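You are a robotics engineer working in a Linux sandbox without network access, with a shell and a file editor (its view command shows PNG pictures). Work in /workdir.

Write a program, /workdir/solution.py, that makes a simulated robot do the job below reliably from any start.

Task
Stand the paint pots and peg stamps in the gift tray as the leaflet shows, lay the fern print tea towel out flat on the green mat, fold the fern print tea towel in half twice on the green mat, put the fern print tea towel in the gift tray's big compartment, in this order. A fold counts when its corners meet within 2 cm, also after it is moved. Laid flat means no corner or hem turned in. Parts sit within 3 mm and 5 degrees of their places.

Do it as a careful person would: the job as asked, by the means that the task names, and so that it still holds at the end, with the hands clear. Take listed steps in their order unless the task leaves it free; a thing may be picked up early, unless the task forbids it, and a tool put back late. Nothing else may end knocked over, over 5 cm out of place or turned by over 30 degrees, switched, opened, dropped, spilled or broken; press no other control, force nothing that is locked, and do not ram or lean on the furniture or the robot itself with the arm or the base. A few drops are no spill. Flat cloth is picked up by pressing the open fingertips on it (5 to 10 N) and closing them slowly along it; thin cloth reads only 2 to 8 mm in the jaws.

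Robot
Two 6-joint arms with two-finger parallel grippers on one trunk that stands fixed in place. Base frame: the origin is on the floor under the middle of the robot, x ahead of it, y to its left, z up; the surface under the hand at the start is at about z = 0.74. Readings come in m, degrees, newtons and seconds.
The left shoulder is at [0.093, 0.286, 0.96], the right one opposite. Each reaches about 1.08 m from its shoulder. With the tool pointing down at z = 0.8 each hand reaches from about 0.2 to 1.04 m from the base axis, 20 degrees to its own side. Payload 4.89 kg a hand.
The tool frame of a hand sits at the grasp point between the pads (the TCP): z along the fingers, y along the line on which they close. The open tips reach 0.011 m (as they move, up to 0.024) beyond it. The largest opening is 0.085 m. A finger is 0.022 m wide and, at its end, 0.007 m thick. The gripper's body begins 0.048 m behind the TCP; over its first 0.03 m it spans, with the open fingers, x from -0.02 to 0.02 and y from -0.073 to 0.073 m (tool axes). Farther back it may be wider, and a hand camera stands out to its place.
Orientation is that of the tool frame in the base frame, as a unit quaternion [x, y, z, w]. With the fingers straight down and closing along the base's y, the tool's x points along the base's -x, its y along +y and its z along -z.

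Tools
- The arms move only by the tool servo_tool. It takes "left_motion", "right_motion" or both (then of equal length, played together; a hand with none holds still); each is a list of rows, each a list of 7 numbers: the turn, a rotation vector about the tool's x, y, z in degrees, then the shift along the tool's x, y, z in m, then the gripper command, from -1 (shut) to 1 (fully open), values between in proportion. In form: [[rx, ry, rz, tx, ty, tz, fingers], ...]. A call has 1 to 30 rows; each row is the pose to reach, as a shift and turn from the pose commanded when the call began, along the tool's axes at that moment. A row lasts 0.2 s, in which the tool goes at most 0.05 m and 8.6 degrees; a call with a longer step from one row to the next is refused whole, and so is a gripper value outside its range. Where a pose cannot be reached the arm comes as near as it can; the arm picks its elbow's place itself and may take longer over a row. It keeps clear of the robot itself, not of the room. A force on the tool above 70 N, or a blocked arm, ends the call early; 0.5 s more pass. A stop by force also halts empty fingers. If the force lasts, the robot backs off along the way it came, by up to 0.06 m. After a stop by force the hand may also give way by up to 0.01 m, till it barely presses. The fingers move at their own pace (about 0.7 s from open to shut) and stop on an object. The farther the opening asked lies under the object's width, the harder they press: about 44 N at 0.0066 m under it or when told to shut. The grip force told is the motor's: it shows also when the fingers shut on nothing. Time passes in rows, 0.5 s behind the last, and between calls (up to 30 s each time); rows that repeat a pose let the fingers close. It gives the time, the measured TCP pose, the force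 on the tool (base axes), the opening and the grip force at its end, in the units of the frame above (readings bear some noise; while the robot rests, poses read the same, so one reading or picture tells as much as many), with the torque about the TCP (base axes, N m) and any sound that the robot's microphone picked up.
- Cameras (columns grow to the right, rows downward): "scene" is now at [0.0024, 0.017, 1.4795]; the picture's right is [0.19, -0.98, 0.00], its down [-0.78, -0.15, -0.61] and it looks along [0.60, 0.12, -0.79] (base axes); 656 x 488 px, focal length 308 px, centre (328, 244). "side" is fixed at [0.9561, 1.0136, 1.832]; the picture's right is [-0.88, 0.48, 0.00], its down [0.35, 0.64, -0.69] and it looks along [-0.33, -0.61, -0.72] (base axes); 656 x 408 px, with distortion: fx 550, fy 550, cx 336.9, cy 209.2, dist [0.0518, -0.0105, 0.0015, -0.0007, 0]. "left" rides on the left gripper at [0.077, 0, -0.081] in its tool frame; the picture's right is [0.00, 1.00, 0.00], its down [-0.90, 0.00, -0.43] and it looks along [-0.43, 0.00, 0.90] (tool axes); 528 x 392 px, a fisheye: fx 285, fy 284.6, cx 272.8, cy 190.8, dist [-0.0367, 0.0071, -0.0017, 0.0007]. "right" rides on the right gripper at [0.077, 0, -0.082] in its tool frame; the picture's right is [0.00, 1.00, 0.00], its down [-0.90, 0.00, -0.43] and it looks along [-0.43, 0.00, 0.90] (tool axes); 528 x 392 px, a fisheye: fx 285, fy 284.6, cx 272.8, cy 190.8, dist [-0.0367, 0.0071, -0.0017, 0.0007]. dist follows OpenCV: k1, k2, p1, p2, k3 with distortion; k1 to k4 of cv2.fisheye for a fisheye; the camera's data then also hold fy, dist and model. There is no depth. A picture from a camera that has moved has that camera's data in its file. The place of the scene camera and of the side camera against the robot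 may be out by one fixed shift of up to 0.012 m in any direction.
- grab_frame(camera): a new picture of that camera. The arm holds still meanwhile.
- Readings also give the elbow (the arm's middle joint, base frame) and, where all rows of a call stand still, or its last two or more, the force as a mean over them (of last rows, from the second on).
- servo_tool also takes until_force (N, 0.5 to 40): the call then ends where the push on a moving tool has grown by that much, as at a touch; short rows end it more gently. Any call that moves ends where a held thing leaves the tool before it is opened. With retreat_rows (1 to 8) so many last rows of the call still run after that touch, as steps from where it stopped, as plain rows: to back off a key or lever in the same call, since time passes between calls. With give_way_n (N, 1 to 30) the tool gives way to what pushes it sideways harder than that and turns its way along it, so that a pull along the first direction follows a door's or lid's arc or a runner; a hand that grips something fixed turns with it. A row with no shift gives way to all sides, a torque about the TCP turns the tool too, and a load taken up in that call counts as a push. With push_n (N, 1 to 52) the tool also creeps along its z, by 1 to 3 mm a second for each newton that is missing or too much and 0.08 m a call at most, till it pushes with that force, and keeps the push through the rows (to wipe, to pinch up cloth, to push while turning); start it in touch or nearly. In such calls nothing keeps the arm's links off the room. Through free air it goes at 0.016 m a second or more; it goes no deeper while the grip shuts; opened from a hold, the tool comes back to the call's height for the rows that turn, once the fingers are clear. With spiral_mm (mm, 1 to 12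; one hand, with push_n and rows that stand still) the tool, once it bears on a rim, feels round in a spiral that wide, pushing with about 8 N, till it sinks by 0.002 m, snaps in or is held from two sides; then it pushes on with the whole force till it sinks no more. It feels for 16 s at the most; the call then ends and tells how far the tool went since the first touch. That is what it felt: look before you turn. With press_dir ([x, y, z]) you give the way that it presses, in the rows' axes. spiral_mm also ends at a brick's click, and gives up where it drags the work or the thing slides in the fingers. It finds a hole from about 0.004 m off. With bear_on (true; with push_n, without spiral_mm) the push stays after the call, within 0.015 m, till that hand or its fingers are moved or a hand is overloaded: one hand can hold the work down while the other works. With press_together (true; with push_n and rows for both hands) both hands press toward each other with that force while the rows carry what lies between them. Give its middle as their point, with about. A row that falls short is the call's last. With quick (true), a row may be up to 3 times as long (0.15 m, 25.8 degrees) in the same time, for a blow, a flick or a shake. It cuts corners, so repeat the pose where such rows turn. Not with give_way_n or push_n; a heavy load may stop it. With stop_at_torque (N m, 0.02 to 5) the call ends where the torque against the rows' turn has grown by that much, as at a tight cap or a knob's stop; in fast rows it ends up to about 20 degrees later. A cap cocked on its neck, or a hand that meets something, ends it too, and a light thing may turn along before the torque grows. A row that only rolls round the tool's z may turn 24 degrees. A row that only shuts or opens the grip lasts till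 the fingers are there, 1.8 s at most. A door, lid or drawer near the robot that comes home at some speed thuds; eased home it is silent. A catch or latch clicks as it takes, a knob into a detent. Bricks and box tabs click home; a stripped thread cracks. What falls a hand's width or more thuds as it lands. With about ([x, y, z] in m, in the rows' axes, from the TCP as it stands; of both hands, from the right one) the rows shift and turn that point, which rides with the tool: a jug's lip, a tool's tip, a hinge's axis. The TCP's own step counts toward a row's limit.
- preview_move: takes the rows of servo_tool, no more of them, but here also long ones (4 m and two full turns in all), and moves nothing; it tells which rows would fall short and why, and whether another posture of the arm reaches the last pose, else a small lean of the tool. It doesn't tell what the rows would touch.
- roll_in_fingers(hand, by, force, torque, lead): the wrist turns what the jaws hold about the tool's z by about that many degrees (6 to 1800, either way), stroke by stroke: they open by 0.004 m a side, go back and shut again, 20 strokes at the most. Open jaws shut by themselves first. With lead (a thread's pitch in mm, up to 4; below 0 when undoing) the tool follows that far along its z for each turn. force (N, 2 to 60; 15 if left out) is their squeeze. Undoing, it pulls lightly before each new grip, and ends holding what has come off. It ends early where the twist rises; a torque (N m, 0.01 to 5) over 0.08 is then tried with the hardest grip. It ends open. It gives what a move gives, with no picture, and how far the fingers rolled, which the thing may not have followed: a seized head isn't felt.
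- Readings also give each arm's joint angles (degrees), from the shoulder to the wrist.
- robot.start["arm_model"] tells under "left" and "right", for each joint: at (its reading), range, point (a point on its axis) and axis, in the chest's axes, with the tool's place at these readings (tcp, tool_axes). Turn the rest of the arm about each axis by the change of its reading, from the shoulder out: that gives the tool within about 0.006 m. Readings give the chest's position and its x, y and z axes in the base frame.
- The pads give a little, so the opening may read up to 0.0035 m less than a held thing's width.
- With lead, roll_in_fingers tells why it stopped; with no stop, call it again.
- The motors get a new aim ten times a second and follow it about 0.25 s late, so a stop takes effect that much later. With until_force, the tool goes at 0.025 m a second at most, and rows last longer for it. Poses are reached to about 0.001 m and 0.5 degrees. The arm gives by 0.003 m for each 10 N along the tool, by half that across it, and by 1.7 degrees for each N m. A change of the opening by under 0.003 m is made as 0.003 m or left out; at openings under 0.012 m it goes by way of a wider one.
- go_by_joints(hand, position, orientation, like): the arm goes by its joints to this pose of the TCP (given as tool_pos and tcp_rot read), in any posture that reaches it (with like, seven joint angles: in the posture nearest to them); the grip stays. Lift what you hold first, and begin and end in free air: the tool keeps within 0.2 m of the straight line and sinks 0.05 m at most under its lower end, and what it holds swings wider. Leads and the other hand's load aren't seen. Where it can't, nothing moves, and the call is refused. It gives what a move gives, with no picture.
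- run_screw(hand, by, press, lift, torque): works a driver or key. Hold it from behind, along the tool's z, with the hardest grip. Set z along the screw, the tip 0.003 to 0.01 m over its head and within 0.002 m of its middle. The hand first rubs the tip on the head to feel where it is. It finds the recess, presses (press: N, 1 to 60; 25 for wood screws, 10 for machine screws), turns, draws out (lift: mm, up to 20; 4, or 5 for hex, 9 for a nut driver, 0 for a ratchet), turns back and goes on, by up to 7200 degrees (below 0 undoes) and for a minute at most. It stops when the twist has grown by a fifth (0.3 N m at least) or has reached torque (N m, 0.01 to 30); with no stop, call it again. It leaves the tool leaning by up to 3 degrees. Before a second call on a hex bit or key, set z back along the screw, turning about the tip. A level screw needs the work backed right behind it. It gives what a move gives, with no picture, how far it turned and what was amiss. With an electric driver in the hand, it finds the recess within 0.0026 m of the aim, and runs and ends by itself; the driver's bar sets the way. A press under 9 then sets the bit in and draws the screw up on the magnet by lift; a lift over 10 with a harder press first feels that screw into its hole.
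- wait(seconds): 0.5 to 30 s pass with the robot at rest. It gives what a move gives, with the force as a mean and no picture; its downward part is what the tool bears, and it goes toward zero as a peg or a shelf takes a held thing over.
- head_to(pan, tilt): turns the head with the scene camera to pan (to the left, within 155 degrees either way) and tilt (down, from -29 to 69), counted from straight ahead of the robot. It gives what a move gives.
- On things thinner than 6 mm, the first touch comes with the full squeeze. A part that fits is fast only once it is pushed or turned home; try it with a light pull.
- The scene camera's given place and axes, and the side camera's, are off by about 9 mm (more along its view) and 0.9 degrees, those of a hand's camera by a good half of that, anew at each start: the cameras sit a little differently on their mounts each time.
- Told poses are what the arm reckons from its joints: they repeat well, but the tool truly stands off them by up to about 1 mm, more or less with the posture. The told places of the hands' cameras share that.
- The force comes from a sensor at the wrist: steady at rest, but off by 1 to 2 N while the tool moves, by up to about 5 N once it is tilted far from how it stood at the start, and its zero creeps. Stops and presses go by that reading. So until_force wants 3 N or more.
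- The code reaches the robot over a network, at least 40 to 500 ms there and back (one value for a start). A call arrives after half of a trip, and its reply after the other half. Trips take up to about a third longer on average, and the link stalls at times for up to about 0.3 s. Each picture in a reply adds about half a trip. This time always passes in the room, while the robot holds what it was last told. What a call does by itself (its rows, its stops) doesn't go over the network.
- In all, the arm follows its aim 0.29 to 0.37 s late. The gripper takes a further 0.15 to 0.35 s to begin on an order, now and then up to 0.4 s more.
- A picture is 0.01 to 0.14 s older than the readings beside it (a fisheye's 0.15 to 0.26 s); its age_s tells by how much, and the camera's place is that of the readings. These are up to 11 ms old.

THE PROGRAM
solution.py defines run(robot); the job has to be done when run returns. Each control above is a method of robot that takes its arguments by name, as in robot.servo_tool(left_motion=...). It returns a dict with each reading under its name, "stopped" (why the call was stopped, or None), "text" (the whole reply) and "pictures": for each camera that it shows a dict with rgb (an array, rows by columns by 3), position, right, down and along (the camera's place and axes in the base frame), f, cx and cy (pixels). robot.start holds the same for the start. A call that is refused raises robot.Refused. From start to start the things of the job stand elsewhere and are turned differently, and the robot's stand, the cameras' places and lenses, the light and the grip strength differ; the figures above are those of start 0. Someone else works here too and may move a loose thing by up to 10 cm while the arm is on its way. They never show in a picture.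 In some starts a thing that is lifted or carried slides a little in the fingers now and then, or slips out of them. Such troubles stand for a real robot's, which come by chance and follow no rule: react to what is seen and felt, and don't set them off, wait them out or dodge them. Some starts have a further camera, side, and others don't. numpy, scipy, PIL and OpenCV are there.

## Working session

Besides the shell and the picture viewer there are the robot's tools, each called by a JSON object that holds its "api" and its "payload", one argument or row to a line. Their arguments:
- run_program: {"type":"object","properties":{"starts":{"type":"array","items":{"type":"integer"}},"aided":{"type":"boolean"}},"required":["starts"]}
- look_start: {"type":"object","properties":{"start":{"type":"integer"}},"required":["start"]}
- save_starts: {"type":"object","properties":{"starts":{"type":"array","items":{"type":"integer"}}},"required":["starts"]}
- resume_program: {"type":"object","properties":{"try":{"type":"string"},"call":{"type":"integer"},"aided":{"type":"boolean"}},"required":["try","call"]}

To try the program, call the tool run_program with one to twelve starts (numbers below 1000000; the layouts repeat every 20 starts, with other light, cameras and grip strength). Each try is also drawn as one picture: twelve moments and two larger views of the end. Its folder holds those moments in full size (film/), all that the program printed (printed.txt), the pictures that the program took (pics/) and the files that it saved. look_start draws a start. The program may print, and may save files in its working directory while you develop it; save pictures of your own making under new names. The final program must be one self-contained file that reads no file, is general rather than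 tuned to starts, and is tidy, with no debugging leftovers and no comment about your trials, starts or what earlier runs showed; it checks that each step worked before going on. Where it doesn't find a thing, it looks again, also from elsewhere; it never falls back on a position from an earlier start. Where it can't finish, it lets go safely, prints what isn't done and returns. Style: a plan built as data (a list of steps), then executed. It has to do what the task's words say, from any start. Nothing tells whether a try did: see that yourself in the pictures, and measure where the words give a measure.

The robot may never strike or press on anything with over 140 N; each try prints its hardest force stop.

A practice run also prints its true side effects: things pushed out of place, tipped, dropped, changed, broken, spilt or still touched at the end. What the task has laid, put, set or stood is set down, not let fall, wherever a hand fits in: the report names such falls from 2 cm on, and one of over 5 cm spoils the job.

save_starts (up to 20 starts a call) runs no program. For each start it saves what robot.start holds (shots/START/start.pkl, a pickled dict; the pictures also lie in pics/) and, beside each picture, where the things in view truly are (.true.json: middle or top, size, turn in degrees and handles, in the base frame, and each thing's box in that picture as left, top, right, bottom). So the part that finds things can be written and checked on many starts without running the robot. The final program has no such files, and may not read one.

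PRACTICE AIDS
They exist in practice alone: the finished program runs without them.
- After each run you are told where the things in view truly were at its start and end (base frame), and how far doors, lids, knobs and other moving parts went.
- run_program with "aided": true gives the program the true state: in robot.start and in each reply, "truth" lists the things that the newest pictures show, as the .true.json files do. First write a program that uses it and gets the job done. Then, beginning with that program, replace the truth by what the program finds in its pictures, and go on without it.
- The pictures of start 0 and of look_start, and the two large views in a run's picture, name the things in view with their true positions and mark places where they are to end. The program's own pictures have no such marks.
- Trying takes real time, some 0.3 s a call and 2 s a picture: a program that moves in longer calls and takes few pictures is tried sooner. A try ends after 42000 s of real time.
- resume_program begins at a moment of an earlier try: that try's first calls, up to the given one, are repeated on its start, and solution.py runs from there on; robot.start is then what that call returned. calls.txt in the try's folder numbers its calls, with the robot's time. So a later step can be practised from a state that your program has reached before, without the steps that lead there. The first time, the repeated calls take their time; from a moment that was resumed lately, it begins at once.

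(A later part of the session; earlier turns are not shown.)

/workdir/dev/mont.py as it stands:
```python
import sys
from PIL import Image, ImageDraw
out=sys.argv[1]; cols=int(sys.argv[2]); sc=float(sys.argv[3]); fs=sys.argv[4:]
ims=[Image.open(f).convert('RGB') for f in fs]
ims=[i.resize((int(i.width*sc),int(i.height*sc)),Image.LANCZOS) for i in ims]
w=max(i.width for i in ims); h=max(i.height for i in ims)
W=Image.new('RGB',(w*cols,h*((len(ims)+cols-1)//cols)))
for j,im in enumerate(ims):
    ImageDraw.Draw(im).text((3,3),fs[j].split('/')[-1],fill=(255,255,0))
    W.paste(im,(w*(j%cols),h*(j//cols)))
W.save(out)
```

```bash
cd /workdir && cat src/z_dev.py src/z_dev2.py exp/t5.py exp/parts1.py exp/r15.py dev/ts.sh build.sh; cat src/b_camera.py
```

```text
# ======== development hooks
import json as _json, time as _time, pickle as _pickle
np.set_printoptions(precision=1, suppress=True, linewidth=200)
_log = open('log.txt', 'w')
TRUTH = {}
_state = dict(n=0, calls=0, t0=_time.time())
def log(*a):
    print(f"[{_state.get('t', 0):6.1f} c{_state['calls']}]", *a, file=_log, flush=True)
class Spy:
    def __init__(self, robot):
        self._r = robot; self.start = robot.start; self.Refused = robot.Refused; self.note(robot.start)
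    def note(self, rep):
        tr = rep.get('truth') or []
        for t in (tr['things'] if isinstance(tr, dict) else tr): TRUTH[t['name']] = t
        if 't' in rep: _state['t'] = rep['t']
    def __getattr__(self, name):
        f = getattr(self._r, name)
        def call(**k):
            rep = f(**k); _state['calls'] += 1; self.note(rep); self.last = rep
            if rep.get('stopped') or 'spiral_mm' in k or 'ound' in rep.get('text', ''):
                hands = [h for h in HANDS if h + '_motion' in k]
                log('   stop:', str(rep.get('stopped')).split('; the commanded')[0].replace('the force on the tool changed by as much as was asked', 'touch')[:300], [l for l in rep['text'].split('\n') if 'ound' in l or 'spiral' in l or 'felt' in l][:2] if not rep.get('stopped') else '',
                    *[(np.round(rep[h + '_tool_pos'], 4).tolist(), rep[h + '_wrist_force'], rep[h + '_grip_width']) for h in hands])
            return rep
        return call
_picture = Rig.picture
def _spy_picture(self, hand):
    p = _picture(self, hand); d = self.robot.last['pictures'][hand]
    _state['n'] += 1; name = f"p{_state['n']:03d}_{hand}"; p.name = name
    cv2.imwrite(name + '.png', p.rgb[..., ::-1])
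    j = {k: (v.tolist() if hasattr(v, 'tolist') else v) for k, v in d.items() if k != 'rgb'}
    j.update(tcp=self.pose(hand)[0].tolist(), tcp_axes=self.pose(hand)[1].tolist(), width=self.width(hand), mount=self.mount[hand].tolist(), balance=self.balance[hand].tolist(), truth=TRUTH)
    _json.dump(j, open(name + '.json', 'w')); log('   pic', name)
    return p
Rig.picture = _spy_picture
def true_of(name):
    for n, t in TRUTH.items():
        if n.split()[0] == name.split()[0] and n.split()[-1] == name.split()[-1]: return t
def show(v):
    if isinstance(v, Part):
        t = true_of(v.name); e = f" err {(v.centre - t['centre']) * 1000} tilt {t['tilt']}" if t else ''
        return f"<{v.name} {'L%d' % heading(v.axis) if v.lying else 'S' if v.axis[2] > 0 else 'UPSIDE'} {np.round(v.centre * 1000)}{e}>"
    if isinstance(v, Picture): return getattr(v, 'name', 'pic')
    if isinstance(v, np.ndarray): return str(v * 1000) if v.ndim == 1 and v.size < 7 else f'arr{v.shape}'
    if isinstance(v, (list, tuple)): return '(' + ', '.join(show(x) for x in v[:8]) + ')'
    if isinstance(v, float): return f'{v:.4g}'
    return str(v)[:100] if isinstance(v, (str, int, bool, np.bool_, type(None), dict)) else type(v).__name__
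def trace(cls, *names):
    for n in names:
        def wrapper(self, *a, _f=getattr(cls, n), _n=n, **k):
            log(_n, show(a))
            try: r = _f(self, *a, **k)
            except Trouble as e: log(_n, 'TROUBLE', e); raise
            if r is not None: log('  ', _n, '->', show(r))
            return r
        setattr(cls, n, wrapper)
def draw_outline(o, pictures, name, marks=()):
    ims = [o.chart.view(p, p.rgb, TABLE) for p in pictures]
    im = np.ascontiguousarray(ims[0][..., ::-1]).copy()
    clear = o.chart.view(pictures[0], pictures[0].clear.astype(np.float32), TABLE) > 0.99
    for p, i in list(zip(pictures, ims))[1:]:
        c = o.chart.view(p, p.clear.astype(np.float32), TABLE) > 0.99
        im[c & ~clear] = i[..., ::-1][c & ~clear]; clear |= c
    im = np.ascontiguousarray(im.transpose(1, 0, 2)[::-1, ::-1]); H, W = im.shape[:2]
    def px(p):
        c = o.chart.index(p); return int(round(W - 1 - c[1])), int(round(H - 1 - c[0]))
    for p, h in zip(o.points, o.heights):
        cv2.circle(im, px(p), 1, (255, 0, 0) if h < 0.004 else (0, 255, 255) if h < 0.008 else (0, 128, 255) if h < 0.015 else (0, 0, 255), -1)
    for c in o.corners:
        if c.flaw < 5:
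            cv2.circle(im, px(c.tip), 3, (255, 0, 255), -1)
            cv2.putText(im, f'{c.flaw:.1f}', px(c.tip - 0.012 * c.inward), 0, 0.5, (255, 255, 255), 1, cv2.LINE_AA)
    t = TRUTH.get('fern print tea towel')
    for k, c in enumerate(t['own_corners'] if t else []):
        cv2.drawMarker(im, px(np.array(c[:2])), (0, 0, 0), cv2.MARKER_TILTED_CROSS, 9, 1)
        cv2.putText(im, f"{'abcd'[k]}{(c[2] - .74) * 1000:.0f}", px(np.array(c[:2]) + [-0.012, 0]), 0, 0.45, (0, 0, 160), 1, cv2.LINE_AA)
    for m in marks: cv2.drawMarker(im, px(m), (0, 0, 255), cv2.MARKER_CROSS, 12, 2)
    cv2.putText(im, f'area {o.area / LONG / SHORT:.2f}', (W - 110, 14), 0, 0.5, (0, 0, 0), 1, cv2.LINE_AA)
    cv2.imwrite(name, im)
def towel_truth():
    t = TRUTH.get('fern print tea towel')
    if not t: return ''
    C = np.array(t['own_corners'])
    return f"T {np.round(C * 1000).astype(int).tolist()} open {t['lies_open']} top {t['top_z']} sides {np.round(np.linalg.norm(C - np.roll(C, -1, 0), axis=1) * 1000).astype(int).tolist()}"
_outline_init = Outline.__init__
def _spy_outline(self, pictures, mat):
    _outline_init(self, pictures, mat); _state['o'] = _state.get('o', 0) + 1; _state['outline'] = self
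    name = f"o{_state['o']:02d}"; draw_outline(self, pictures, name + '.png')
    _json.dump(dict(pics=[p.name for p in pictures], mat=[mat.centre.tolist(), mat.yaw, mat.half.tolist()]), open(name + '.json', 'w'))
    log(name, f'area {self.area / LONG / SHORT:.2f}', [round(c.flaw, 1) for c in self.corners[:4]], np.round(np.array(cv2.minAreaRect(self.points.astype(np.float32))[1]) * 1000), towel_truth())
Outline.__init__ = _spy_outline
trace(Cloth, 'trail', 'lay_out', 'smooth_out', 'put_down')
_shift = Outline.shift
def _spy_shift(self, *a):
    r = _shift(self, *a); log('   shift', None if r is None else r * 1000); return r
Outline.shift = _spy_shift
def nearest_corner(rig, hand):
    t = TRUTH.get('fern print tea towel')
    if not t: return ''
    p, a = rig.pose(hand); C = (np.array(t['own_corners']) - p) @ a * 1000 - [0, 0, 23.5]; k = np.linalg.norm(C, axis=1).argmin()
    return f"{'abcd'[k]} {C[k].round().astype(int).tolist()}"
_pinch = Cloth.pinch
def _spy_pinch(self, grips):
    name = f"o{_state['o']:02d}.png"; im = cv2.imread(name); o = _state['outline']; H, W = im.shape[:2]
    def px(p):
        c = o.chart.index(p); return int(round(W - 1 - c[1])), int(round(H - 1 - c[0]))
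    for hand, grip in grips.items():
        for s in (-1, 1):
            m = grip.start + s * (grip.span / 2 + 0.003) * grip.along
            cv2.line(im, px(m - 0.011 * left_of(grip.along)), px(m + 0.011 * left_of(grip.along)), (0, 160, 0) if hand == 'left' else (160, 0, 160), 3)
    cv2.imwrite(name, im); t = _state['t']
    try: _pinch(self, grips)
    finally:
        if TRUTH: self.rig.picture(sorted(grips)[0])
        for hand, grip in grips.items(): log('pinch', hand, grip.spot * 1000, 'yaw %.0f' % yaw_of(self.rig.aim[hand][1]), 'tilt %.0f' % np.degrees(np.arccos(min(1, -self.rig.aim[hand][1][2, 2]))), 'w', self.rig.width(hand), 'took %.0f' % (_state['t'] - t), nearest_corner(self.rig, hand))
Cloth.pinch = _spy_pinch
_stretch = Cloth.stretch
def _spy_stretch(self, longest):
    d = distance(self.tips('left'), self.tips('right')); _stretch(self, longest)
    log('stretch %.3f -> %.3f of %.3f' % (d, distance(self.tips('left'), self.tips('right')), longest), [self.rig.width(h) for h in HANDS], [nearest_corner(self.rig, h) for h in HANDS] if TRUTH and snap(self.rig) is None else '')
Cloth.stretch = _spy_stretch
_check = Cloth.check
def _spy_check(self, stopped):
    try: _check(self, stopped)
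    except Trouble as e: log('   CHECK', e, {h: (self.rig.width(h), (self.rig.pose(h)[0] * 1000).round().tolist()) for h in self.held}, str(stopped)[:80]); raise
Cloth.check = _spy_check
def guarded(f):
    def run(robot):
        import traceback
        try: f(robot)
        except Exception: log(traceback.format_exc()); print('CRASH', traceback.format_exc().strip().split('\n')[-1])
        print('t', _state.get('t'), 'real', round(_time.time() - _state['t0']))
    return run
def snap(rig, cam='scene', note=None):
    rgb = rig.robot.grab_frame(camera=cam)['pictures'][cam]['rgb']; _state['s'] = _state.get('s', 0) + 1
    cv2.imwrite(f"s{_state['s']:02d}.png", np.ascontiguousarray(rgb[..., ::-1]))
    if note is not None: log(f"s{_state['s']:02d}", note, towel_truth())
def fold_truth():
    t = TRUTH.get('fern print tea towel')
    if not t: return ''
    C = np.array(t['own_corners']); d = lambda i, j: int(round(distance(C[i], C[j]) * 1000))
    return f"ab {d(0, 1)} cd {d(2, 3)} bc {d(1, 2)} da {d(3, 0)} ac {d(0, 2)} bd {d(1, 3)}"
def corner_text():
    t = TRUTH.get('fern print tea towel')
    if not t: return ''
    C = np.round(np.array(t['own_corners']) * 1000).astype(int) - [0, 0, 740]
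    return ' '.join(f"{k}({c[0]},{c[1]},{c[2]})" for k, c in zip('abcd', C))
def spy_swings(*cams):
    _swing, _release = Cloth.swing, Cloth.release
    def note(self, what):
        for cam in cams: snap(self.rig, cam)
        log(f"s{_state['s']:02d}", what, 'tip', (self.tips('left') - TABLE * UP) * 1000, [round(self.rig.width(h) * 1000, 1) for h in HANDS], corner_text())
    def swing(self, *a, **k): _swing(self, *a, **k); note(self, 'swing')
    def release(self, *a, **k): _release(self, *a, **k); note(self, 'release')
    Cloth.swing, Cloth.release = swing, release
SPREAD_STEPS = 10
_flat = Spreader.is_flat
def _spy_flat(self, o):
    r = _flat(self, o)
    if o.area > 0.85 * LONG * SHORT: log('   flat?', r, o.sides() * 1000, o.gaps() * 1000)
    return r
Spreader.is_flat = _spy_flat
_take = Spreader.take
def _spy_take(self, grips, by_hem, bar):
    log('   take', list(grips), 'hem' if by_hem else ''); return _take(self, grips, by_hem, bar)
Spreader.take = _spy_take
@guarded
def run(robot):
    bench = Bench(Spy(robot)); cloth = Cloth(bench); rig = bench.rig
    bench.get_bearings(); log('mat', bench.mat.centre * 1000, bench.mat.yaw, bench.mat.half * 1000)
    robot.head_to(pan=15, tilt=42); _state['calls'] += 1
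    try:
        Spreader(cloth).spread(); print('flat', _state['t'])
        f = Folder(cloth)
        for step in (f.first, f.second):
            try: step()
            except Trouble as e: print(e); cloth.put_down()
            log('FOLD', fold_truth(), cloth.outline.sides() * 1000, cloth.outline.gaps() * 1000, f.to_curl, f.to_crease); print(fold_truth())
        if bench.tray is None: Packer(bench).find_tray()
        for _ in range(2): bench.tray = fit_tray(bench.tray, bench.look('left', bench.tray.point([0, 0.09]), 0.2), list(HOLES))[0]
        log('tray', bench.tray.centre * 1000, bench.tray.yaw)
        f.stow(); snap(rig, 'left', 'released')
        bench.look('left', bench.tray.point(COMPARTMENT)); snap(rig, 'left', 'end ' + fold_truth()); print(fold_truth())
    except Trouble as e: print(e)
trace(Packer, 'search', 'hover', 'pass_on', 'turn_over', 'insert', 'sight_hole', 'is_seated', 'survey')
def run(robot):
    bench = Bench(Spy(robot)); packer = Packer(bench)
    bench.get_bearings(); log('mounts', *[show(m) for m in bench.rig.mount.values()])
    for name in HOLES:
        try: packer.pack(name)
        except Trouble as e: print('FAILED', e); bench.let_go()
    for h in HANDS: bench.park(h)
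    print('packed', len(bench.packed), 't', _state['t'], 'real', round(_time.time() - _state['t0']))
def legs(rig, what, hands, cam=None):
    snap(rig, cam or hands[0]); C = np.array(TRUTH['fern print tea towel']['own_corners']); txt = ''
    tips = {h: rig.pose(h)[0] + tip_reach(rig.width(h)) * rig.pose(h)[1][:, 2] for h in hands}
    bar = unit(tips['left'] - tips['right']) if len(hands) > 1 else rig.pose(hands[0])[1][:, 0]
    d = (C - np.mean(list(tips.values()), 0)) * 1000; out = d @ bar; leg = np.linalg.norm(d - np.outer(out, bar), axis=1)
    log(f"s{_state['s']:02d}", what, [round(rig.width(h) * 1000, 1) for h in hands], ' '.join(f"{'abcd'[k]}{leg[k]:.0f}/{out[k]:.0f}" for k in range(4)))
def true_tray(rig):
    snap(rig, 'scene'); t = TRUTH['gift tray']; return Tray(t['centre'][:2], t['yaw'])
def in_tray(tray):
    C = np.array(TRUTH['fern print tea towel']['own_corners']); m = np.array(TRUTH['fern print tea towel']['centre'])
    return f"mid {(tray.local(m) - COMPARTMENT) * 1000} z {np.round(C[:, 2] * 1000 - 745).astype(int).tolist()} top {TRUTH['fern print tea towel']['top_z']}"
_comb = Folder.comb
def _spy_comb(self, *a):
    _comb(self, *a); legs(self.rig, 'combed', HANDS)
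Folder.comb = _spy_comb
def finish(bench, cloth, first):
    f = Folder(cloth); bench.tray = true_tray(bench.rig); cloth.look()
    for step in (f.first, f.second)[first:]:
        try: step()
        except Trouble as e: print(e); log('TROUBLE', e); cloth.put_down()
        o = cloth.outline; log('FOLD', fold_truth(), o.sides() * 1000, o.gaps() * 1000, corner_text()); print(fold_truth())
    spine, outward = f.side(SPINE); log('spine', spine * 1000, heading(outward), o.heights[np.abs((o.points - spine) @ outward) < 0.008][::10] * 1000)
    f.stow(); bench.look('left', bench.tray.point(COMPARTMENT)); log('STOWED', fold_truth(), in_tray(bench.tray)); print(fold_truth())
#!/bin/bash
# very short towel log: one line per outline
for d in "$@"; do echo "== $d"; python - $d <<'PY'
import re,sys
line=''
for l in open(sys.argv[1]+'/log.txt'):
    c=re.match(r'\[ *[\d.]+ (c\d+)\] *(.*)',l)
    if not c: continue
    n,t=c.groups()
    m=re.match(r'(o\d\d) area ([\d.]+)',t)
    if m:
        print(line); s=re.search(r'sides \[(.*)\]',t); line=f'{n} {m[1]} {m[2]}'+(' ('+s[1].replace(',','')+')' if s and float(m[2])>.85 else '')
    elif t.startswith('take'): line+=' HEM' if 'hem' in t else ''
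    elif t.startswith('pinch'):
        m=re.match(r'pinch (\w).* w ([\d.]+) took \d+ ?(\w?) ?(\[.*\])?',t); line+=f" {m[1].upper()}{float(m[2])*1000:.1f}{m[3]}{(m[4] or '').replace(', ',',')}"
    elif t.startswith('stretch'): line+=' s'+t.split()[3][2:]
    elif t.startswith('lay_out') : line+=' lay'+t.split('(')[1].split(',')[0]
    elif t.startswith('CHECK'): line+=' !'+t[6:30]
    elif t.startswith('trail ('): line+=' trail'
    elif t.startswith('put_down'): line+=' put'
    elif t.startswith('flat? True'): line+=' FLAT'
    elif t.startswith('FOLD'): line+=' '+t[:100]
print(line)
PY
done
#!/bin/bash
# usage: build.sh exp/file.py  (dev build)
cd /workdir; cat src/[a-x]_*.py src/z_dev.py src/z_dev2.py $1 > solution.py; python -m py_compile solution.py && wc -l solution.py
# ---------------------------------------------------------------- pictures

class Picture:
    """A picture with its camera model; mount corrects the told place (shift, turn; camera axes)."""

    def __init__(self, data, mount=None, balance=None):
        self.rgb = np.ascontiguousarray(data["rgb"][..., :3], np.uint8)
        self.told = np.array(data["position"], float), np.array([data["right"], data["down"], data["along"]], float).T
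        self.focal = np.array([data["f"], data.get("fy", data["f"])], float)
        self.centre = np.array([data["cx"], data["cy"]], float)
        self.fisheye = np.array(data["dist"], float) if data.get("model") == "fisheye" else None
        self.clear = np.ones(self.rgb.shape[:2], bool)
        self.balance = np.ones(3) if balance is None else balance
        self.remount(np.zeros(6) if mount is None else mount)

    def hide_gripper(self, tcp, axes, width):
        """Marks the pixels that the camera's own gripper covers."""
        gap, tip = width / 2, tip_reach(width)
        blocks = [[(0.02, y, z) for y in (-0.014, 0.014) for z in (-0.048, -0.075)]]
        for side in (-1, 1):
            pad = [(x, side * y, z) for x in (-0.012, 0.012) for y, z in
                   ((gap - 0.001, tip + 0.001), (gap + 0.009, tip + 0.001), (gap - 0.001, tip - 0.04), (gap + 0.017, tip - 0.04))]
            link = [(x, side * y, z) for x in (-0.018, 0.018) for y, z in
                    ((gap + 0.002, tip - 0.04), (gap + 0.028, tip - 0.04), (0.008, -0.075), (0.07, -0.075))]
            blocks += [pad, link]
        hidden = np.zeros(self.clear.shape, np.uint8)
        for block in blocks:
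            cv2.fillConvexPoly(hidden, cv2.convexHull(self.project(tcp + np.array(block) @ axes.T).astype(np.int32)), 1)
        rows, columns = np.indices(hidden.shape)
        self.clear = (cv2.dilate(hidden, np.ones((5, 5))) == 0) & (np.hypot(columns - self.centre[0], rows - self.centre[1]) < 295)

    def remount(self, mount):
        place, axes = self.told
        self.place = place + axes @ mount[:3]
        self.axes = axes @ Rotation.from_rotvec(mount[3:]).as_matrix()

    def bend(self, angle):
        k, square = self.fisheye, angle * angle
        return 1 + square * (k[0] + square * (k[1] + square * (k[2] + square * k[3])))

    def project(self, points):
        local = (np.asarray(points, float) - self.place) @ self.axes
        if self.fisheye is None:
            scale = 1 / np.maximum(local[..., 2], 1e-6)
        else:
            radius = np.maximum(np.hypot(local[..., 0], local[..., 1]), 1e-9)
            angle = np.minimum(np.arctan2(radius, local[..., 2]), 1.5)
            scale = angle * self.bend(angle) / radius
        return local[..., :2] * scale[..., None] * self.focal + self.centre

    def rays(self, pixels):
        flat = (np.asarray(pixels, float) - self.centre) / self.focal
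        depth = np.ones(flat.shape[:-1])
        if self.fisheye is not None:
            angle = radius = np.maximum(np.linalg.norm(flat, axis=-1), 1e-9)
            for _ in range(6):
                angle = radius / self.bend(angle)
            flat, depth = flat * (np.sin(angle) / radius)[..., None], np.cos(angle)
        return np.concatenate([flat, depth[..., None]], -1) @ self.axes.T

    def on_plane(self, pixels, z):
        """Where the pixels' rays meet the level plane at height z."""
        rays = self.rays(pixels)
        return self.place[:2] + rays[..., :2] * ((z - self.place[2]) / np.minimum(rays[..., 2], -1e-3))[..., None]

    def sample(self, image, pixels):
        pixels = np.asarray(pixels, np.float32)
        grid = pixels.reshape(-1, pixels.shape[-2], 2)
        values = cv2.remap(image, grid[..., 0], grid[..., 1], cv2.INTER_LINEAR, borderValue=0)
        return values.reshape(pixels.shape[:-1] + image.shape[2:])
```

```bash
cd /workdir && ls runs | tr '\n' ' ' | cut -c1-2500; echo; dev/ts.sh runs/032_* | cut -c1-170
```

```text
002_start0 003_start4 004_start4 005_start4 006_start4 007_start4 008_start4 009_start4 010_start4 011_start4 012_start1 012_start11 012_start13 012_start17 012_start19 012_start8 013_start1 013_start17 014_start17 015_start0 015_start2 015_start3 015_start5 015_start7 015_start9 016_start10 016_start2 016_start6 016_start9 017_start0 017_start17 017_start18 017_start4 017_start7 017_start8 018_start28 018_start48 018_start68 018_start8 019_start0 019_start17 019_start18 019_start4 019_start7 019_start8 020_start0 020_start17 020_start18 020_start4 020_start7 020_start8 021_start0 021_start17 021_start18 021_start4 021_start7 021_start8 022_start7 023_start4 024_start4 025_start0 026_start0 026_start17 026_start18 026_start4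 026_start7 026_start8 027_start7 028_start7 029_start7 030_start7 031_start7 032_start0 032_start1 032_start10 032_start13 032_start16 032_start18 032_start4 032_start6 032_start7 032_start8 033_start0 034_start0 035_start0 036_start0 037_start0 038_start0 039_start0 040_start0 041_start0 042_start0 043_start0 044_start0 045_start0 046_start0 047_start0 048_start0 049_start0 050_start0 051_start0 052_start0 

== runs/032_start0

c20 o01 0.23 L2.5d[-4,23,-12] trail
c35 o02 0.35 R2.5b[12,-16,2] s419 lay1
c60 o03 0.42 HEM L2.5c[12,13,2] s190 lay-1
c85 o04 0.73 HEM R2.9d[-7,-12,1] s383 lay1
c112 o05 0.98 (434 271 433 291) HEM L2.5b[13,15,1] R2.5a[15,-12,1] s347 lay-1
c141 o06 0.98 (432 285 434 285) FLAT R2.5c[-18,198,0] L2.5a[22,-197,2] s276
c169 o07 0.50 FOLD ab 8 cd 6 bc 287 da 296 ac 293 bd 290 [215.9 218.5 297.8 297.8] [3.  0.4 4.6 5.9] [0.1 0.2] [ 0 L4.7b[23,-114,1] R5.1b[-192,114,1] s173 lay-1
c198 o08 0.27 put FOLD ab 45 cd 9 bc 14 da 29 ac 34 bd 17 [146.3 171.2 204.6 228.5] [14.7  0.3 16.2  9.1] [0.1 0.2] [  L4.4a[-91,132,9]
== runs/032_start1

c20 o01 0.24 L3.6d[2,38,-6] trail
c35 o02 0.35 R2.4b[-17,-9,1] s422 lay1
c60 o03 0.59 HEM L2.8c[9,12,2] s221 lay-1
c85 o04 0.66 HEM R2.8d[-10,-12,2] s381 lay1
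c112 o05 0.99 (435 267 430 297) HEM L2.4b[9,10,1] R2.4a[12,-7,2] !the towel isn't in the f put
c138 o06 0.13 L3.6d[-10,9,5] trail
c153 o07 0.24 R3.6b[-3,0,-20] s308 lay1
c178 o08 0.49 L2.8a[12,10,2] s364 lay1
c203 o09 0.81 R2.4c[12,-12,1] s467 lay1
c228 o10 0.52 HEM L2.8b[14,12,1] s216 lay-1
== runs/032_start10

c20 o01 0.24 L3.6d[0,36,-5] trail
c35 o02 0.35 HEM R2.9a[-27,28,2] s343 lay-1
c62 o03 0.72 L2.9d[-9,12,2] trail
c77 o04 0.42 R2.9b[-11,-12,1] s493 lay1
c102 o05 0.57 HEM L2.9c[10,12,2] s245 lay-1
c127 o06 0.76 HEM R2.3d[-7,-10,2] s393 lay1
c154 o07 0.97 (433 275 427 292) HEM L2.3b[12,12,2] R2.1a[11,-9,2] s353 lay-1
c183 o08 0.96 (427 288 433 265) HEM L2.3c[-14,10,1] R2.3d[-6,-8,2] s362 lay1
c212 o09 0.99 (433 291 431 282) FLAT L2.3c[-23,196,0] R2.9b[6,199,1] s272
c241 o10 0.51 FOLD ab 10 cd 11 bc 297 da 292 ac 299 bd 290 [215.5 219.3 300.7 302.6] [4.5 6.8 1.9 3.7] [ 0.2 -0.2] L6.0b[-186,-116,2] R3.6d[22,-114,-1] s174 lay-1
c270 o11 0.28 put FOLD ab 21 cd 36 bc 40 da 30 ac 61 bd 15 [152.2 182.9 200.8 229.9] [10.3 16.   0.7  8.6] [ 0.2 -0.2] L3.9b[-61,-152,10]
== runs/032_start13

c20 o01 0.24 L2.7d[2,39,-5] trail
c35 o02 0.38 R2.7b[-14,-14,2] s418 lay1
c60 o03 0.57 HEM L2.4c[9,12,1] s243 lay-1
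c85 o04 0.82 HEM R2.7d[-10,-13,2] s384 lay1
c112 o05 0.99 (435 272 430 293) HEM L2.7b[10,13,2] R2.1a[10,-11,2] s354 lay-1
c141 o06 0.98 (432 287 434 276) HEM L2.7c[-10,12,1] R2.7d[-7,-14,3] s347 lay1
c170 o07 1.01 (434 290 432 288) FLAT R3.3d[-13,-198,0] L2.4a[15,-199,-4] s272
c199 o08 0.51 FOLD ab 11 cd 6 bc 294 da 296 ac 298 bd 292 [217.7 219.6 299.8 300. ] [2.5 0.9 4.9 5.7] [0.1 0.2] [  L3.6b[16,-115,0] R4.5d[-186,-118,3] s172 lay-1
c228 o09 0.27 put FOLD ab 53 cd 7 bc 26 da 32 ac 37 bd 24 [144.5 171.  206.3 231.4] [12.   1.  12.9  9.8] [0.1 0.2] [  L12.3a[-93,121,8]
== runs/032_start16

c20 o01 0.24 L3.6d[-4,24,2] trail
c35 o02 0.40 HEM R3.6a[63,58,0] s265 lay1
c60 o03 0.41 HEM L2.5b[-41,-66,2] s251 lay-1
== runs/032_start18

c20 o01 0.25 L2.4d[-10,13,1] trail
c35 o02 0.39 HEM R2.0b[-20,-32,2] s426 lay1
c60 o03 0.54 HEM L3.1d[40,33,2] s382 lay1
c87 o04 0.54 R2.4c[9,-12,2] trail
c103 o05 0.36 HEM L3.7d[25,-5,2] s314 lay1
c130 o06 0.71 L2.7d[11,12,1] trail
c145 o07 0.34 HEM R7.5c[26,-14,-32] s440 lay1
c171 o08 0.21 L6.1d[-2,10,4] s388 lay1
c196 o09 0.26 R2.7b[8,-13,1] s437 lay1
c221 o10 0.37 !the towel isn't in the f L0.0a[8,46,-2]
== runs/032_start4

c20 o01 0.24 L3.5d[-3,16,1] trail
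c35 o02 0.38 HEM R4.5c[5,12,3] s207 lay-1
c60 o03 0.35 HEM L2.5a[72,85,82] s313 lay-1
c87 o04 0.50 L2.5a[-9,11,2] trail
c102 o05 0.34 HEM !the towel isn't in the f R0.0b[15,-34,-11]
c118 o06 0.34 R2.5c[19,-9,1] s460 lay1
c143 o07 0.56 HEM L2.7b[14,12,0] s219 lay-1
c168 o08 0.75 HEM R2.5a[-9,-13,2] s383 lay1
c195 o09 0.97 (428 269 411 266) HEM L2.5c[10,13,1] R2.7d[-22,0,-16] s346 lay-1
c224 o10 0.96 (425 224 402 265) HEM L2.5b[26,8,1] R2.7a[-9,-13,1] s350 lay1
== runs/032_start6

c20 o01 0.24 L3.5d[-1,16,2] trail
c35 o02 0.37 HEM R2.8b[-10,-13,2] s423 lay1
c60 o03 0.53 HEM L2.4c[10,12,2] s245 lay-1
c85 o04 0.71 HEM R2.8d[-7,-12,5] s382 lay1
c112 o05 0.99 (434 276 430 292) HEM L2.8b[10,13,1] R2.4a[13,-11,1] s346 lay-1
c141 o06 0.91 (433 231 433 229) HEM L2.8c[18,12,2] R1.8d[20,-15,2] s363 lay1
c170 o07 0.91 (435 238 430 226) HEM L2.4b[11,13,1] R2.4a[9,-10,2] s346 lay-1
c199 o08 0.91 (430 233 431 225) HEM !the towel isn't in the f L1.0c[19,4,2] R3.2d[27,-11,2]
c217 o09 0.85 L2.8b[12,12,2] s469 lay1
c242 o10 0.53 R2.4a[13,-13,2] s346 lay1
== runs/032_start7

c20 o01 0.26 R8.4d[-42,57,-31] trail
c36 o02 0.31 HEM L2.8c[-6,-5,2] s251 lay1
c61 o03 0.60 R2.8a[12,-11,2] s447 lay1
c86 o04 0.57 HEM L2.8d[10,13,1] s219 lay-1
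c111 o05 0.73 HEM R2.8c[-8,-13,2] s382 lay1
c138 o06 0.99 (424 280 420 285) FLAT L2.8d[-11,191,0] R2.8b[7,-187,-10] s265
c167 o07 0.51 FOLD ab 19 cd 9 bc 284 da 291 ac 296 bd 278 [218.  218.6 297.1 300.2] [7.9 3.7 2.4 6.7] [-0.2 -0.2]  L4.3b[-184,-102,-10] R3.7b[10,103,-10] s175 lay1
c196 o08 0.27 FOLD ab 28 cd 33 bc 23 da 6 ac 35 bd 25 [152.3 162.  206.  232.6] [13.3  5.8  9.4  3.1] [-0.2 -0.2]  L6.8b[58,-131,-5]
== runs/032_start8

c20 o01 0.31 L2.7d[-6,12,2] trail
c35 o02 0.49 R2.7b[-9,-12,1] s498 lay1
c60 o03 0.57 HEM L2.7c[12,12,2] s247 lay-1
c85 o04 0.78 HEM R4.8d[-6,-15,4] s386 lay1
c112 o05 0.97 (435 274 409 290) HEM L2.7b[11,13,1] R1.7a[9,-11,2] s363 lay-1
c141 o06 1.00 (422 286 430 289) FLAT R4.1c[-10,197,4] L2.7a[14,-197,-1] s272 !a hand didn't get there  put FOLD ab 11 cd 41 bc 278 da 295 ac 281 bd 294 [294.5 295.5 431.3
```

```bash
cd /workdir && python dev/mont.py dev/m.png 4 0.62 runs/032_start13/o0[1-7].png runs/032_start0/o0[2-6].png && grep -v 'pic p' runs/032_start13/log.txt | sed -n 1,60p | cut -c1-210
```

```text
[  13.0 c12] mat [574.5 -29.8] 0.06328732903717138 [189.2 259.4]
[  25.7 c20] o01 area 0.24 [1.8, 2.3, 2.9, 3.8] [207. 216.] T [[723, -30, 748], [658, -119, 741], [546, -162, 741], [553, 59, 741]] open 0.24 top 0.808 sides [110, 120, 221, 192]
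[  25.7 c20]    take ['left'] 
[  28.4 c22]    shift [2.  1.6]
[  36.4 c27] pinch left [570.8  20.9] yaw 35 tilt 0 w 0.0027 took 11 d [2, 39, -5]
[  36.4 c27] trail (left, [ -241.4 -1393.5])
[  53.2 c35] o02 area 0.38 [1.1, 5.2, 7.4, 9.1] [170. 412.] T [[546, 25, 741], [596, -108, 741], [555, 69, 741], [558, 290, 803]] open 0.38 top 0.849 sides [142, 182, 230, 272]
[  53.2 c35]    take ['right'] 
[  55.7 c37]    shift [-0.3 -0.3]
[  68.1 c42] pinch right [613.7 -64. ] yaw -33 tilt 0 w 0.0027 took 15 b [-14, -14, 2]
[  78.4 c45]    stop: stopped in row 23 (left hand): touch  ([0.5752, 0.1808, 1.2074], [-0.1, -2.6, -0.3], 0.0027) ([0.5744, -0.2411, 1.2066], [0.3, 3.6, 0.0], 0.0027)
[  79.3 c47] stretch 0.323 -> 0.418 of 0.505 [0.0027, 0.0027] ['d [-3, 45, 9]', 'b [-13, -5, 16]']
[  79.3 c47] lay_out (1, 0.28, (0.12, 0))
[ 100.8 c60] o03 area 0.57 [0.2, 0.4, 0.4, 4.4] [473. 245.] T [[475, 34, 741], [701, -251, 746], [477, -73, 742], [661, 204, 742]] open 0.57 top 0.775 sides [364, 286, 333, 252]
[ 100.8 c60]    take ['left'] hem
[ 103.8 c62]    shift [0.7 1. ]
[ 112.2 c67] pinch left [514. -97.] yaw 45 tilt 0 w 0.0024 took 11 c [9, 12, 1]
[ 120.0 c70]    stop: stopped in row 8 (left hand): touch  ([0.5745, 0.093, 1.2079], [0.4, -1.9, -0.4], 0.0024) ([0.5739, -0.1542, 1.2073], [-0.2, 2.0, -0.3], 0.0027)
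[ 120.9 c72] stretch 0.221 -> 0.243 of 0.505 [0.0024, 0.0027] ['c [8, 5, 15]', 'b [-7, -6, 17]']
[ 120.9 c72] lay_out (-1, 0.28, (-0.22, -0.08))
[ 143.4 c85] o04 area 0.82 [0.1, 0.3, 2.7, 3.1] [304. 479.] T [[592, -238, 741], [350, 25, 646], [369, 175, 824], [719, 31, 741]] open 0.78 top 0.851 sides [370, 234, 387, 297]
[ 143.4 c85]    take ['right'] hem
[ 146.7 c87]    shift [-0.1 -0.2]
[ 159.2 c92] pinch right [674.8  41.8] yaw 63 tilt 0 w 0.0027 took 16 d [-10, -13, 2]
[ 169.4 c95]    stop: stopped in row 18 (left hand): touch  ([0.5741, 0.1647, 1.2072], [-0.1, -3.1, -0.6], 0.0024) ([0.5744, -0.2231, 1.2081], [-0.3, 2.1, 0.4], 0.0027)
[ 170.3 c97] stretch 0.312 -> 0.384 of 0.505 [0.0024, 0.0027] ['c [5, 3, 14]', 'd [-8, -4, 18]']
[ 170.3 c97] lay_out (1, 0.273, (0.1245, 0))
[ 181.4 c101] smooth_out (0.04)
[ 199.7 c112] o05 area 0.99 [0.1, 0.4, 0.7, 1.5] [441. 297.] T [[418, -220, 741], [492, 209, 741], [760, 162, 741], [708, -265, 742]] open 0.97 top 0.755 sides [435, 272, 430, 293]
[ 199.7 c112]    flat? False [283.2 296.9 435.  438.6] [2.6 0.7 5.9 7.8]
[ 199.7 c112]    take ['left', 'right'] hem
[ 203.0 c114]    shift [ 1.1 -0.1]
[ 205.6 c116]    shift [1.7 1.8]
[ 218.5 c121] pinch left [491. 162.] yaw -14 tilt 0 w 0.0027 took 19 b [10, 13, 2]
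[ 218.5 c121] pinch right [ 435.  -175.7] yaw -8 tilt 0 w 0.0021 took 19 a [10, -11, 2]
[ 226.0 c124]    stop: stopped in row 9 (right hand): touch  ([0.5753, 0.1489, 1.2067], [0.3, -2.4, -0.2], 0.0027) ([0.5744, -0.209, 1.2071], [-0.1, 3.1, 0.2], 0.0024)
[ 226.9 c126] stretch 0.329 -> 0.354 of 0.505 [0.0027, 0.0021] ['b [10, 6, 16]', 'a [-1, -16, 3]']
[ 226.9 c126] lay_out (-1, 0.273, (-0.1485, 0))
[ 236.9 c130] smooth_out (0.04)
[ 254.1 c141] o06 area 0.98 [0.4, 0.5, 0.7, 1.4] [440. 296.] T [[415, -241, 745], [418, 191, 741], [705, 182, 741], [691, -252, 742]] open 0.97 top 0.755 sides [432, 287, 434, 276]
[ 254.1 c141]    flat? False [286.1 295.3 428.7 437.4] [0.8 6.4 5.  4. ]
[ 254.1 c141]    take ['left', 'right'] hem
[ 257.2 c143]    shift [0.4 0. ]
[ 260.0 c145]    shift [0.3 1.2]
[ 272.8 c150] pinch left [695.6 136. ] yaw 1 tilt 0 w 0.0027 took 19 c [-10, 12, 1]
[ 272.8 c150] pinch right [ 685.3 -207.6] yaw -4 tilt 0 w 0.0027 took 19 d [-7, -14, 3]
[ 280.0 c153]    stop: stopped in row 7 (right hand): touch  ([0.574, 0.1456, 1.2069], [0.2, -2.4, -0.2], 0.0033) ([0.5753, -0.2053, 1.2074], [0.1, 2.7, 0.1], 0.0027)
[ 280.8 c155] stretch 0.330 -> 0.347 of 0.505 [0.0027, 0.0027] ['c [-11, 2, 17]', 'd [-7, -5, 16]']
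[ 280.8 c155] lay_out (1, 0.273, (0.1245, 0))
[ 292.2 c159] smooth_out (0.04)
[ 309.5 c170] o07 area 1.01 [0.1, 0.4, 0.5, 0.5] [439. 300.] T [[420, -247, 745], [423, 187, 741], [713, 183, 741], [708, -249, 742]] open 0.99 top 0.748 sides [434, 290, 432, 288]
[ 309.5 c170]    flat? True [294.2 296.4 434.4 438.4] [3.7 3.  3.3 6.6]
[ 312.4 c172]    shift [0.9 0.7]
[ 315.8 c174]    shift [0.8 0.6]
[ 327.9 c179] pinch right [697.2 -32. ] yaw -0 tilt 0 w 0.0033 took 18 d [-13, -198, 0]
[ 327.9 c179] pinch left [429.9 -30.7] yaw -0 tilt 0 w 0.0024 took 18 a [15, -199, -4]
[ 332.8 c182]    stop: stopped in row 3 (left hand): touch  ([0.4263, -0.0313, 0.9917], [1.9, -0.5, -0.3], 0.0024) ([0.7023, -0.0303, 0.9921], [-2.9, 0.5, 0.5], 0.0027)
[ 333.7 c184] stretch 0.267 -> 0.272 of 0.282 [0.0024, 0.0027] ['a [10, -11, 203]', 'd [-9, -9, 202]']
[ 358.2 c199] o08 area 0.51 [0.4, 0.9, 2.0, 2.1] [225. 304.] T [[409, 8, 741], [413, 18, 742], [707, 17, 742], [705, 11, 741]] open 0.49 top 0.756 sides [11, 294, 6, 296]
[ 358.2 c199] FOLD ab 11 cd 6 bc 294 da 296 ac 298 bd 292 [217.7 219.6 299.8 300. ] [2.5 0.9 4.9 5.7] [0.1 0.2] [ 0. -1.]
```

View /workdir/dev/m.png

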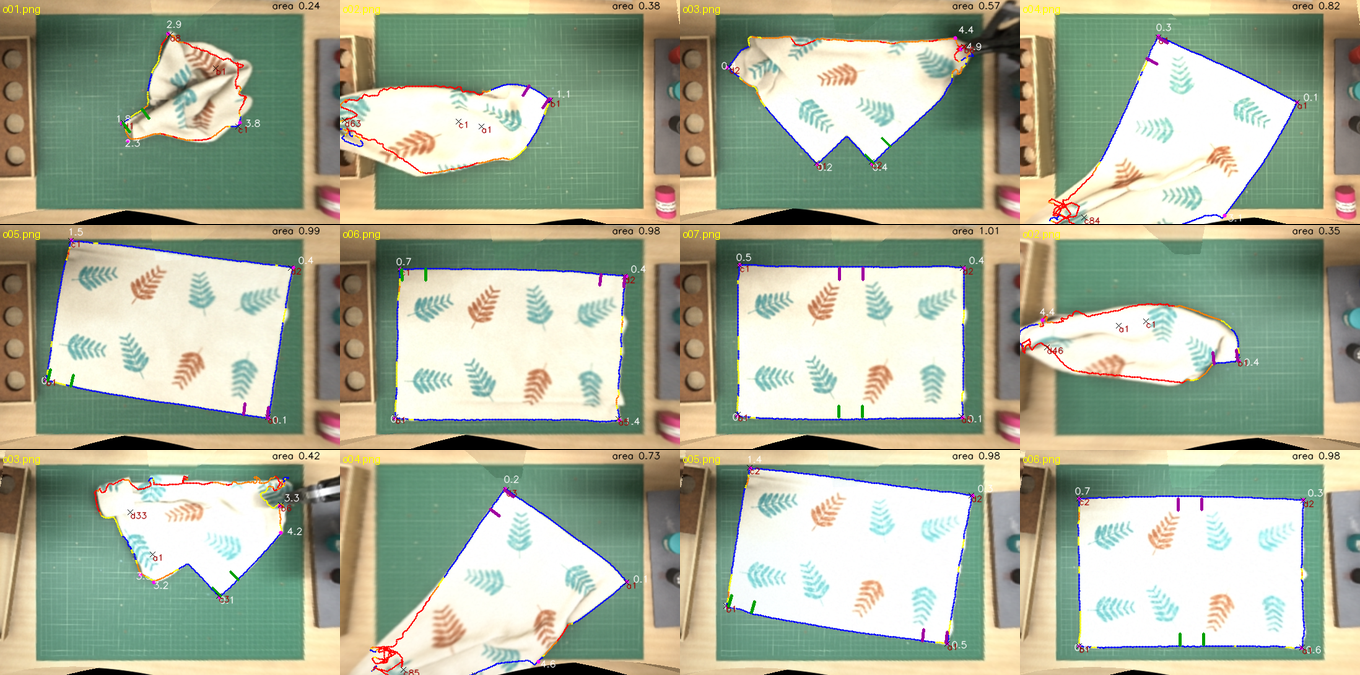

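```bash
cd /workdir && python dev/mont.py dev/m.png 4 0.6 runs/032_start1/o03.png runs/032_start1/o10.png runs/032_start10/o05.png runs/032_start4/o07.png runs/032_start6/o03.png runs/032_start7/o04.png runs/032_start8/o03.png runs/032_start18/o03.png runs/032_start1/o04.png runs/032_start10/o06.png runs/032_start6/o04.png runs/032_start8/o04.png runs/032_start1/o05.png runs/032_start10/o07.png runs/032_start6/o05.png runs/032_start8/o05.png
```

```text
(no output)
```

View /workdir/dev/m.png

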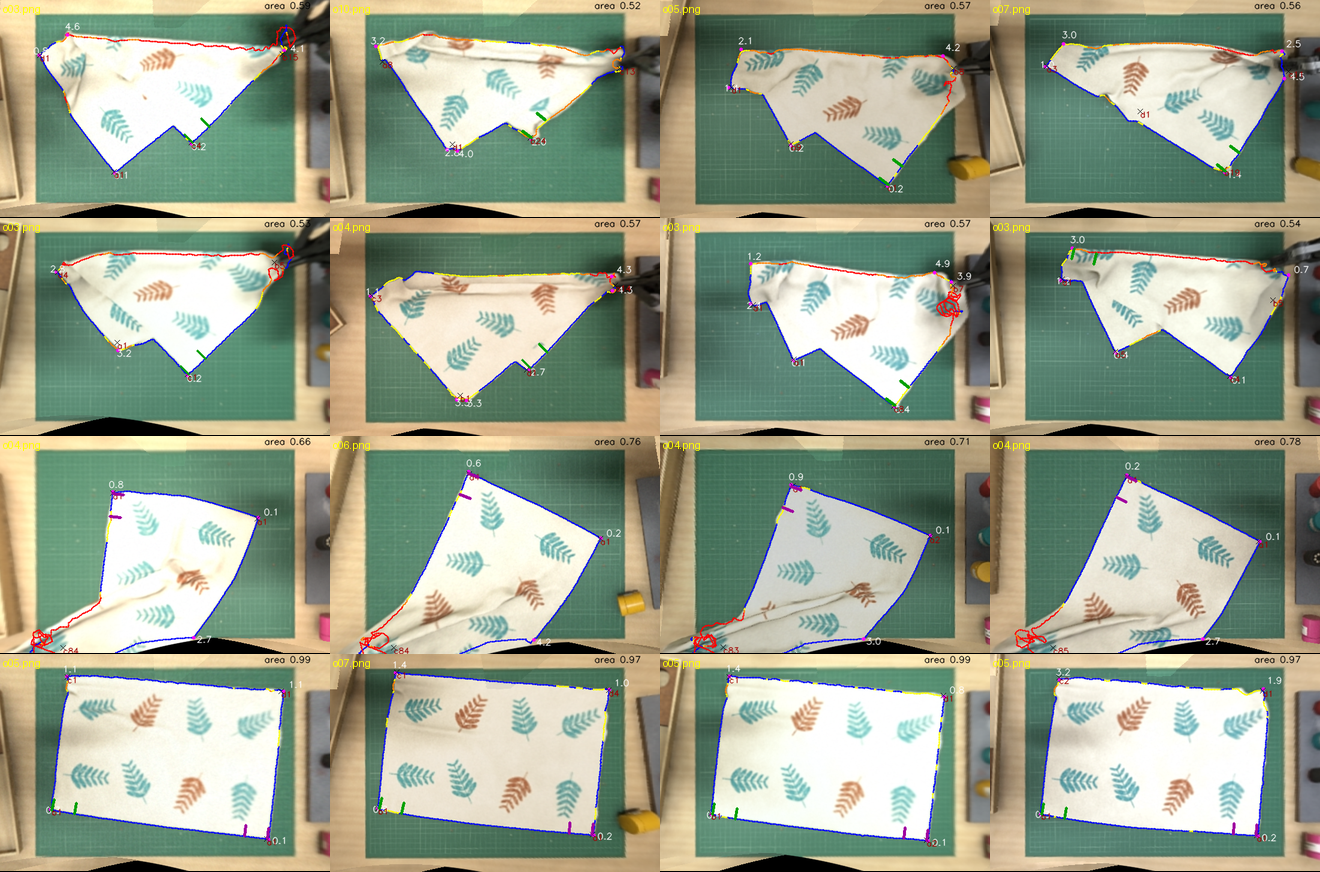

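```bash
cd /workdir && for d in runs/0{26,27,28,29,30,31,32}_*; do grep -B1 'flat?' $d/log.txt | grep -v '^--' | paste - - | sed -E 's/.*(o[0-9]+ area [0-9.]+) (\[[^]]*\]) .* T (\[\[.*\]\]) open ([0-9.]+) top ([0-9.]+) sides (\[[^]]*\]).*flat\? /\1 \2 open \4 top \5 \6 /' | sed "s|^|${d#runs/} |"; done | cut -c1-190; python dev/mont.py dev/m.png 3 0.8 runs/032_start7/o06.png runs/032_start8/o06.png runs/032_start10/o09.png runs/032_start4/o09.png runs/032_start6/o06.png runs/032_start10/o08.png
```

```text
032_start0 o05 area 0.98 [0.3, 0.5, 1.4, 1.4] open 0.97 top 0.754 [434, 271, 433, 291] False [282.9 294.5 433.5 435.3] [4.8 1.5 5.7 9.9]
032_start0 o06 area 0.98 [0.3, 0.6, 0.6, 0.7] open 0.98 top 0.752 [432, 285, 434, 285] True [287.  292.1 432.6 433. ] [2.6 4.1 6.1 2.5]
032_start1 o05 area 0.99 [0.1, 0.3, 1.1, 1.1] open 0.96 top 0.755 [435, 267, 430, 297] False [279.3 299.5 432.1 442.1] [4.3 2.6 5.6 6.9]
032_start10 o07 area 0.97 [0.2, 0.8, 1.0, 1.4] open 0.96 top 0.755 [433, 275, 427, 292] False [281.3 295.1 429.7 437.2] [4.4 1.  4.2 8. ]
032_start10 o08 area 0.96 [0.7, 0.9, 1.0, 1.6] open 0.95 top 0.756 [427, 288, 433, 265] False [279.9 297.2 423.9 435.9] [4.7 5.  6.1 6. ]
032_start10 o09 area 0.99 [0.2, 0.5, 0.9, 2.4] open 0.97 top 0.753 [433, 291, 431, 282] True [288.2 299.7 429.9 434.4] [4.7 0.4 3.6 5.6]
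032_start13 o05 area 0.99 [0.1, 0.4, 0.7, 1.5] open 0.97 top 0.755 [435, 272, 430, 293] False [283.2 296.9 435.  438.6] [2.6 0.7 5.9 7.8]
032_start13 o06 area 0.98 [0.4, 0.5, 0.7, 1.4] open 0.97 top 0.755 [432, 287, 434, 276] False [286.1 295.3 428.7 437.4] [0.8 6.4 5.  4. ]
032_start13 o07 area 1.01 [0.1, 0.4, 0.5, 0.5] open 0.99 top 0.748 [434, 290, 432, 288] True [294.2 296.4 434.4 438.4] [3.7 3.  3.3 6.6]
032_start4 o09 area 0.97 [0.2, 0.6, 1.8, 3.6] open 0.96 top 0.759 [428, 269, 411, 266] False [284.2 293.7 432.2 435.9] [23.2  1.8  8.   8.6]
032_start4 o10 area 0.96 [0.4, 0.5, 2.3, 4.0] open 0.96 top 0.758 [425, 224, 402, 265] False [272.9 305.9 429.  434.6] [19.9 15.6 12.8 10.3]
032_start6 o05 area 0.99 [0.1, 0.4, 0.8, 1.4] open 0.98 top 0.753 [434, 276, 430, 292] False [286.1 296.5 434.6 439.2] [5.  1.  4.4 6.7]
032_start6 o06 area 0.91 [0.3, 0.4, 0.5, 2.0] open 0.89 top 0.75 [433, 231, 433, 229] False [266.6 267.6 435.3 439.8] [3.7 6.8 5.1 2.9]
032_start6 o07 area 0.91 [0.1, 0.3, 0.5, 1.7] open 0.89 top 0.753 [435, 238, 430, 226] False [264.5 267.8 437.5 437.8] [5.1 8.8 2.7 4.6]
032_start6 o08 area 0.91 [0.3, 0.4, 0.6, 1.6] open 0.89 top 0.751 [430, 233, 431, 225] False [267.1 267.6 434.7 440.2] [5.4 9.3 4.4 4.4]
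032_start7 o06 area 0.99 [0.2, 0.4, 1.0, 3.0] open 0.97 top 0.751 [424, 280, 420, 285] True [289.9 295.6 432.9 435.4] [14.2  1.9  7.7  6.2]
032_start8 o05 area 0.97 [0.2, 0.3, 1.9, 3.2] open 0.96 top 0.753 [435, 274, 409, 290] False [287.7 288.8 425.  441.1] [5.4 8.5 7.6 8.9]
032_start8 o06 area 1.00 [0.3, 0.7, 1.3, 1.5] open 0.99 top 0.752 [422, 286, 430, 289] True [294.5 295.5 431.3 437.6] [5.1 5.8 7.9 3.8]
```

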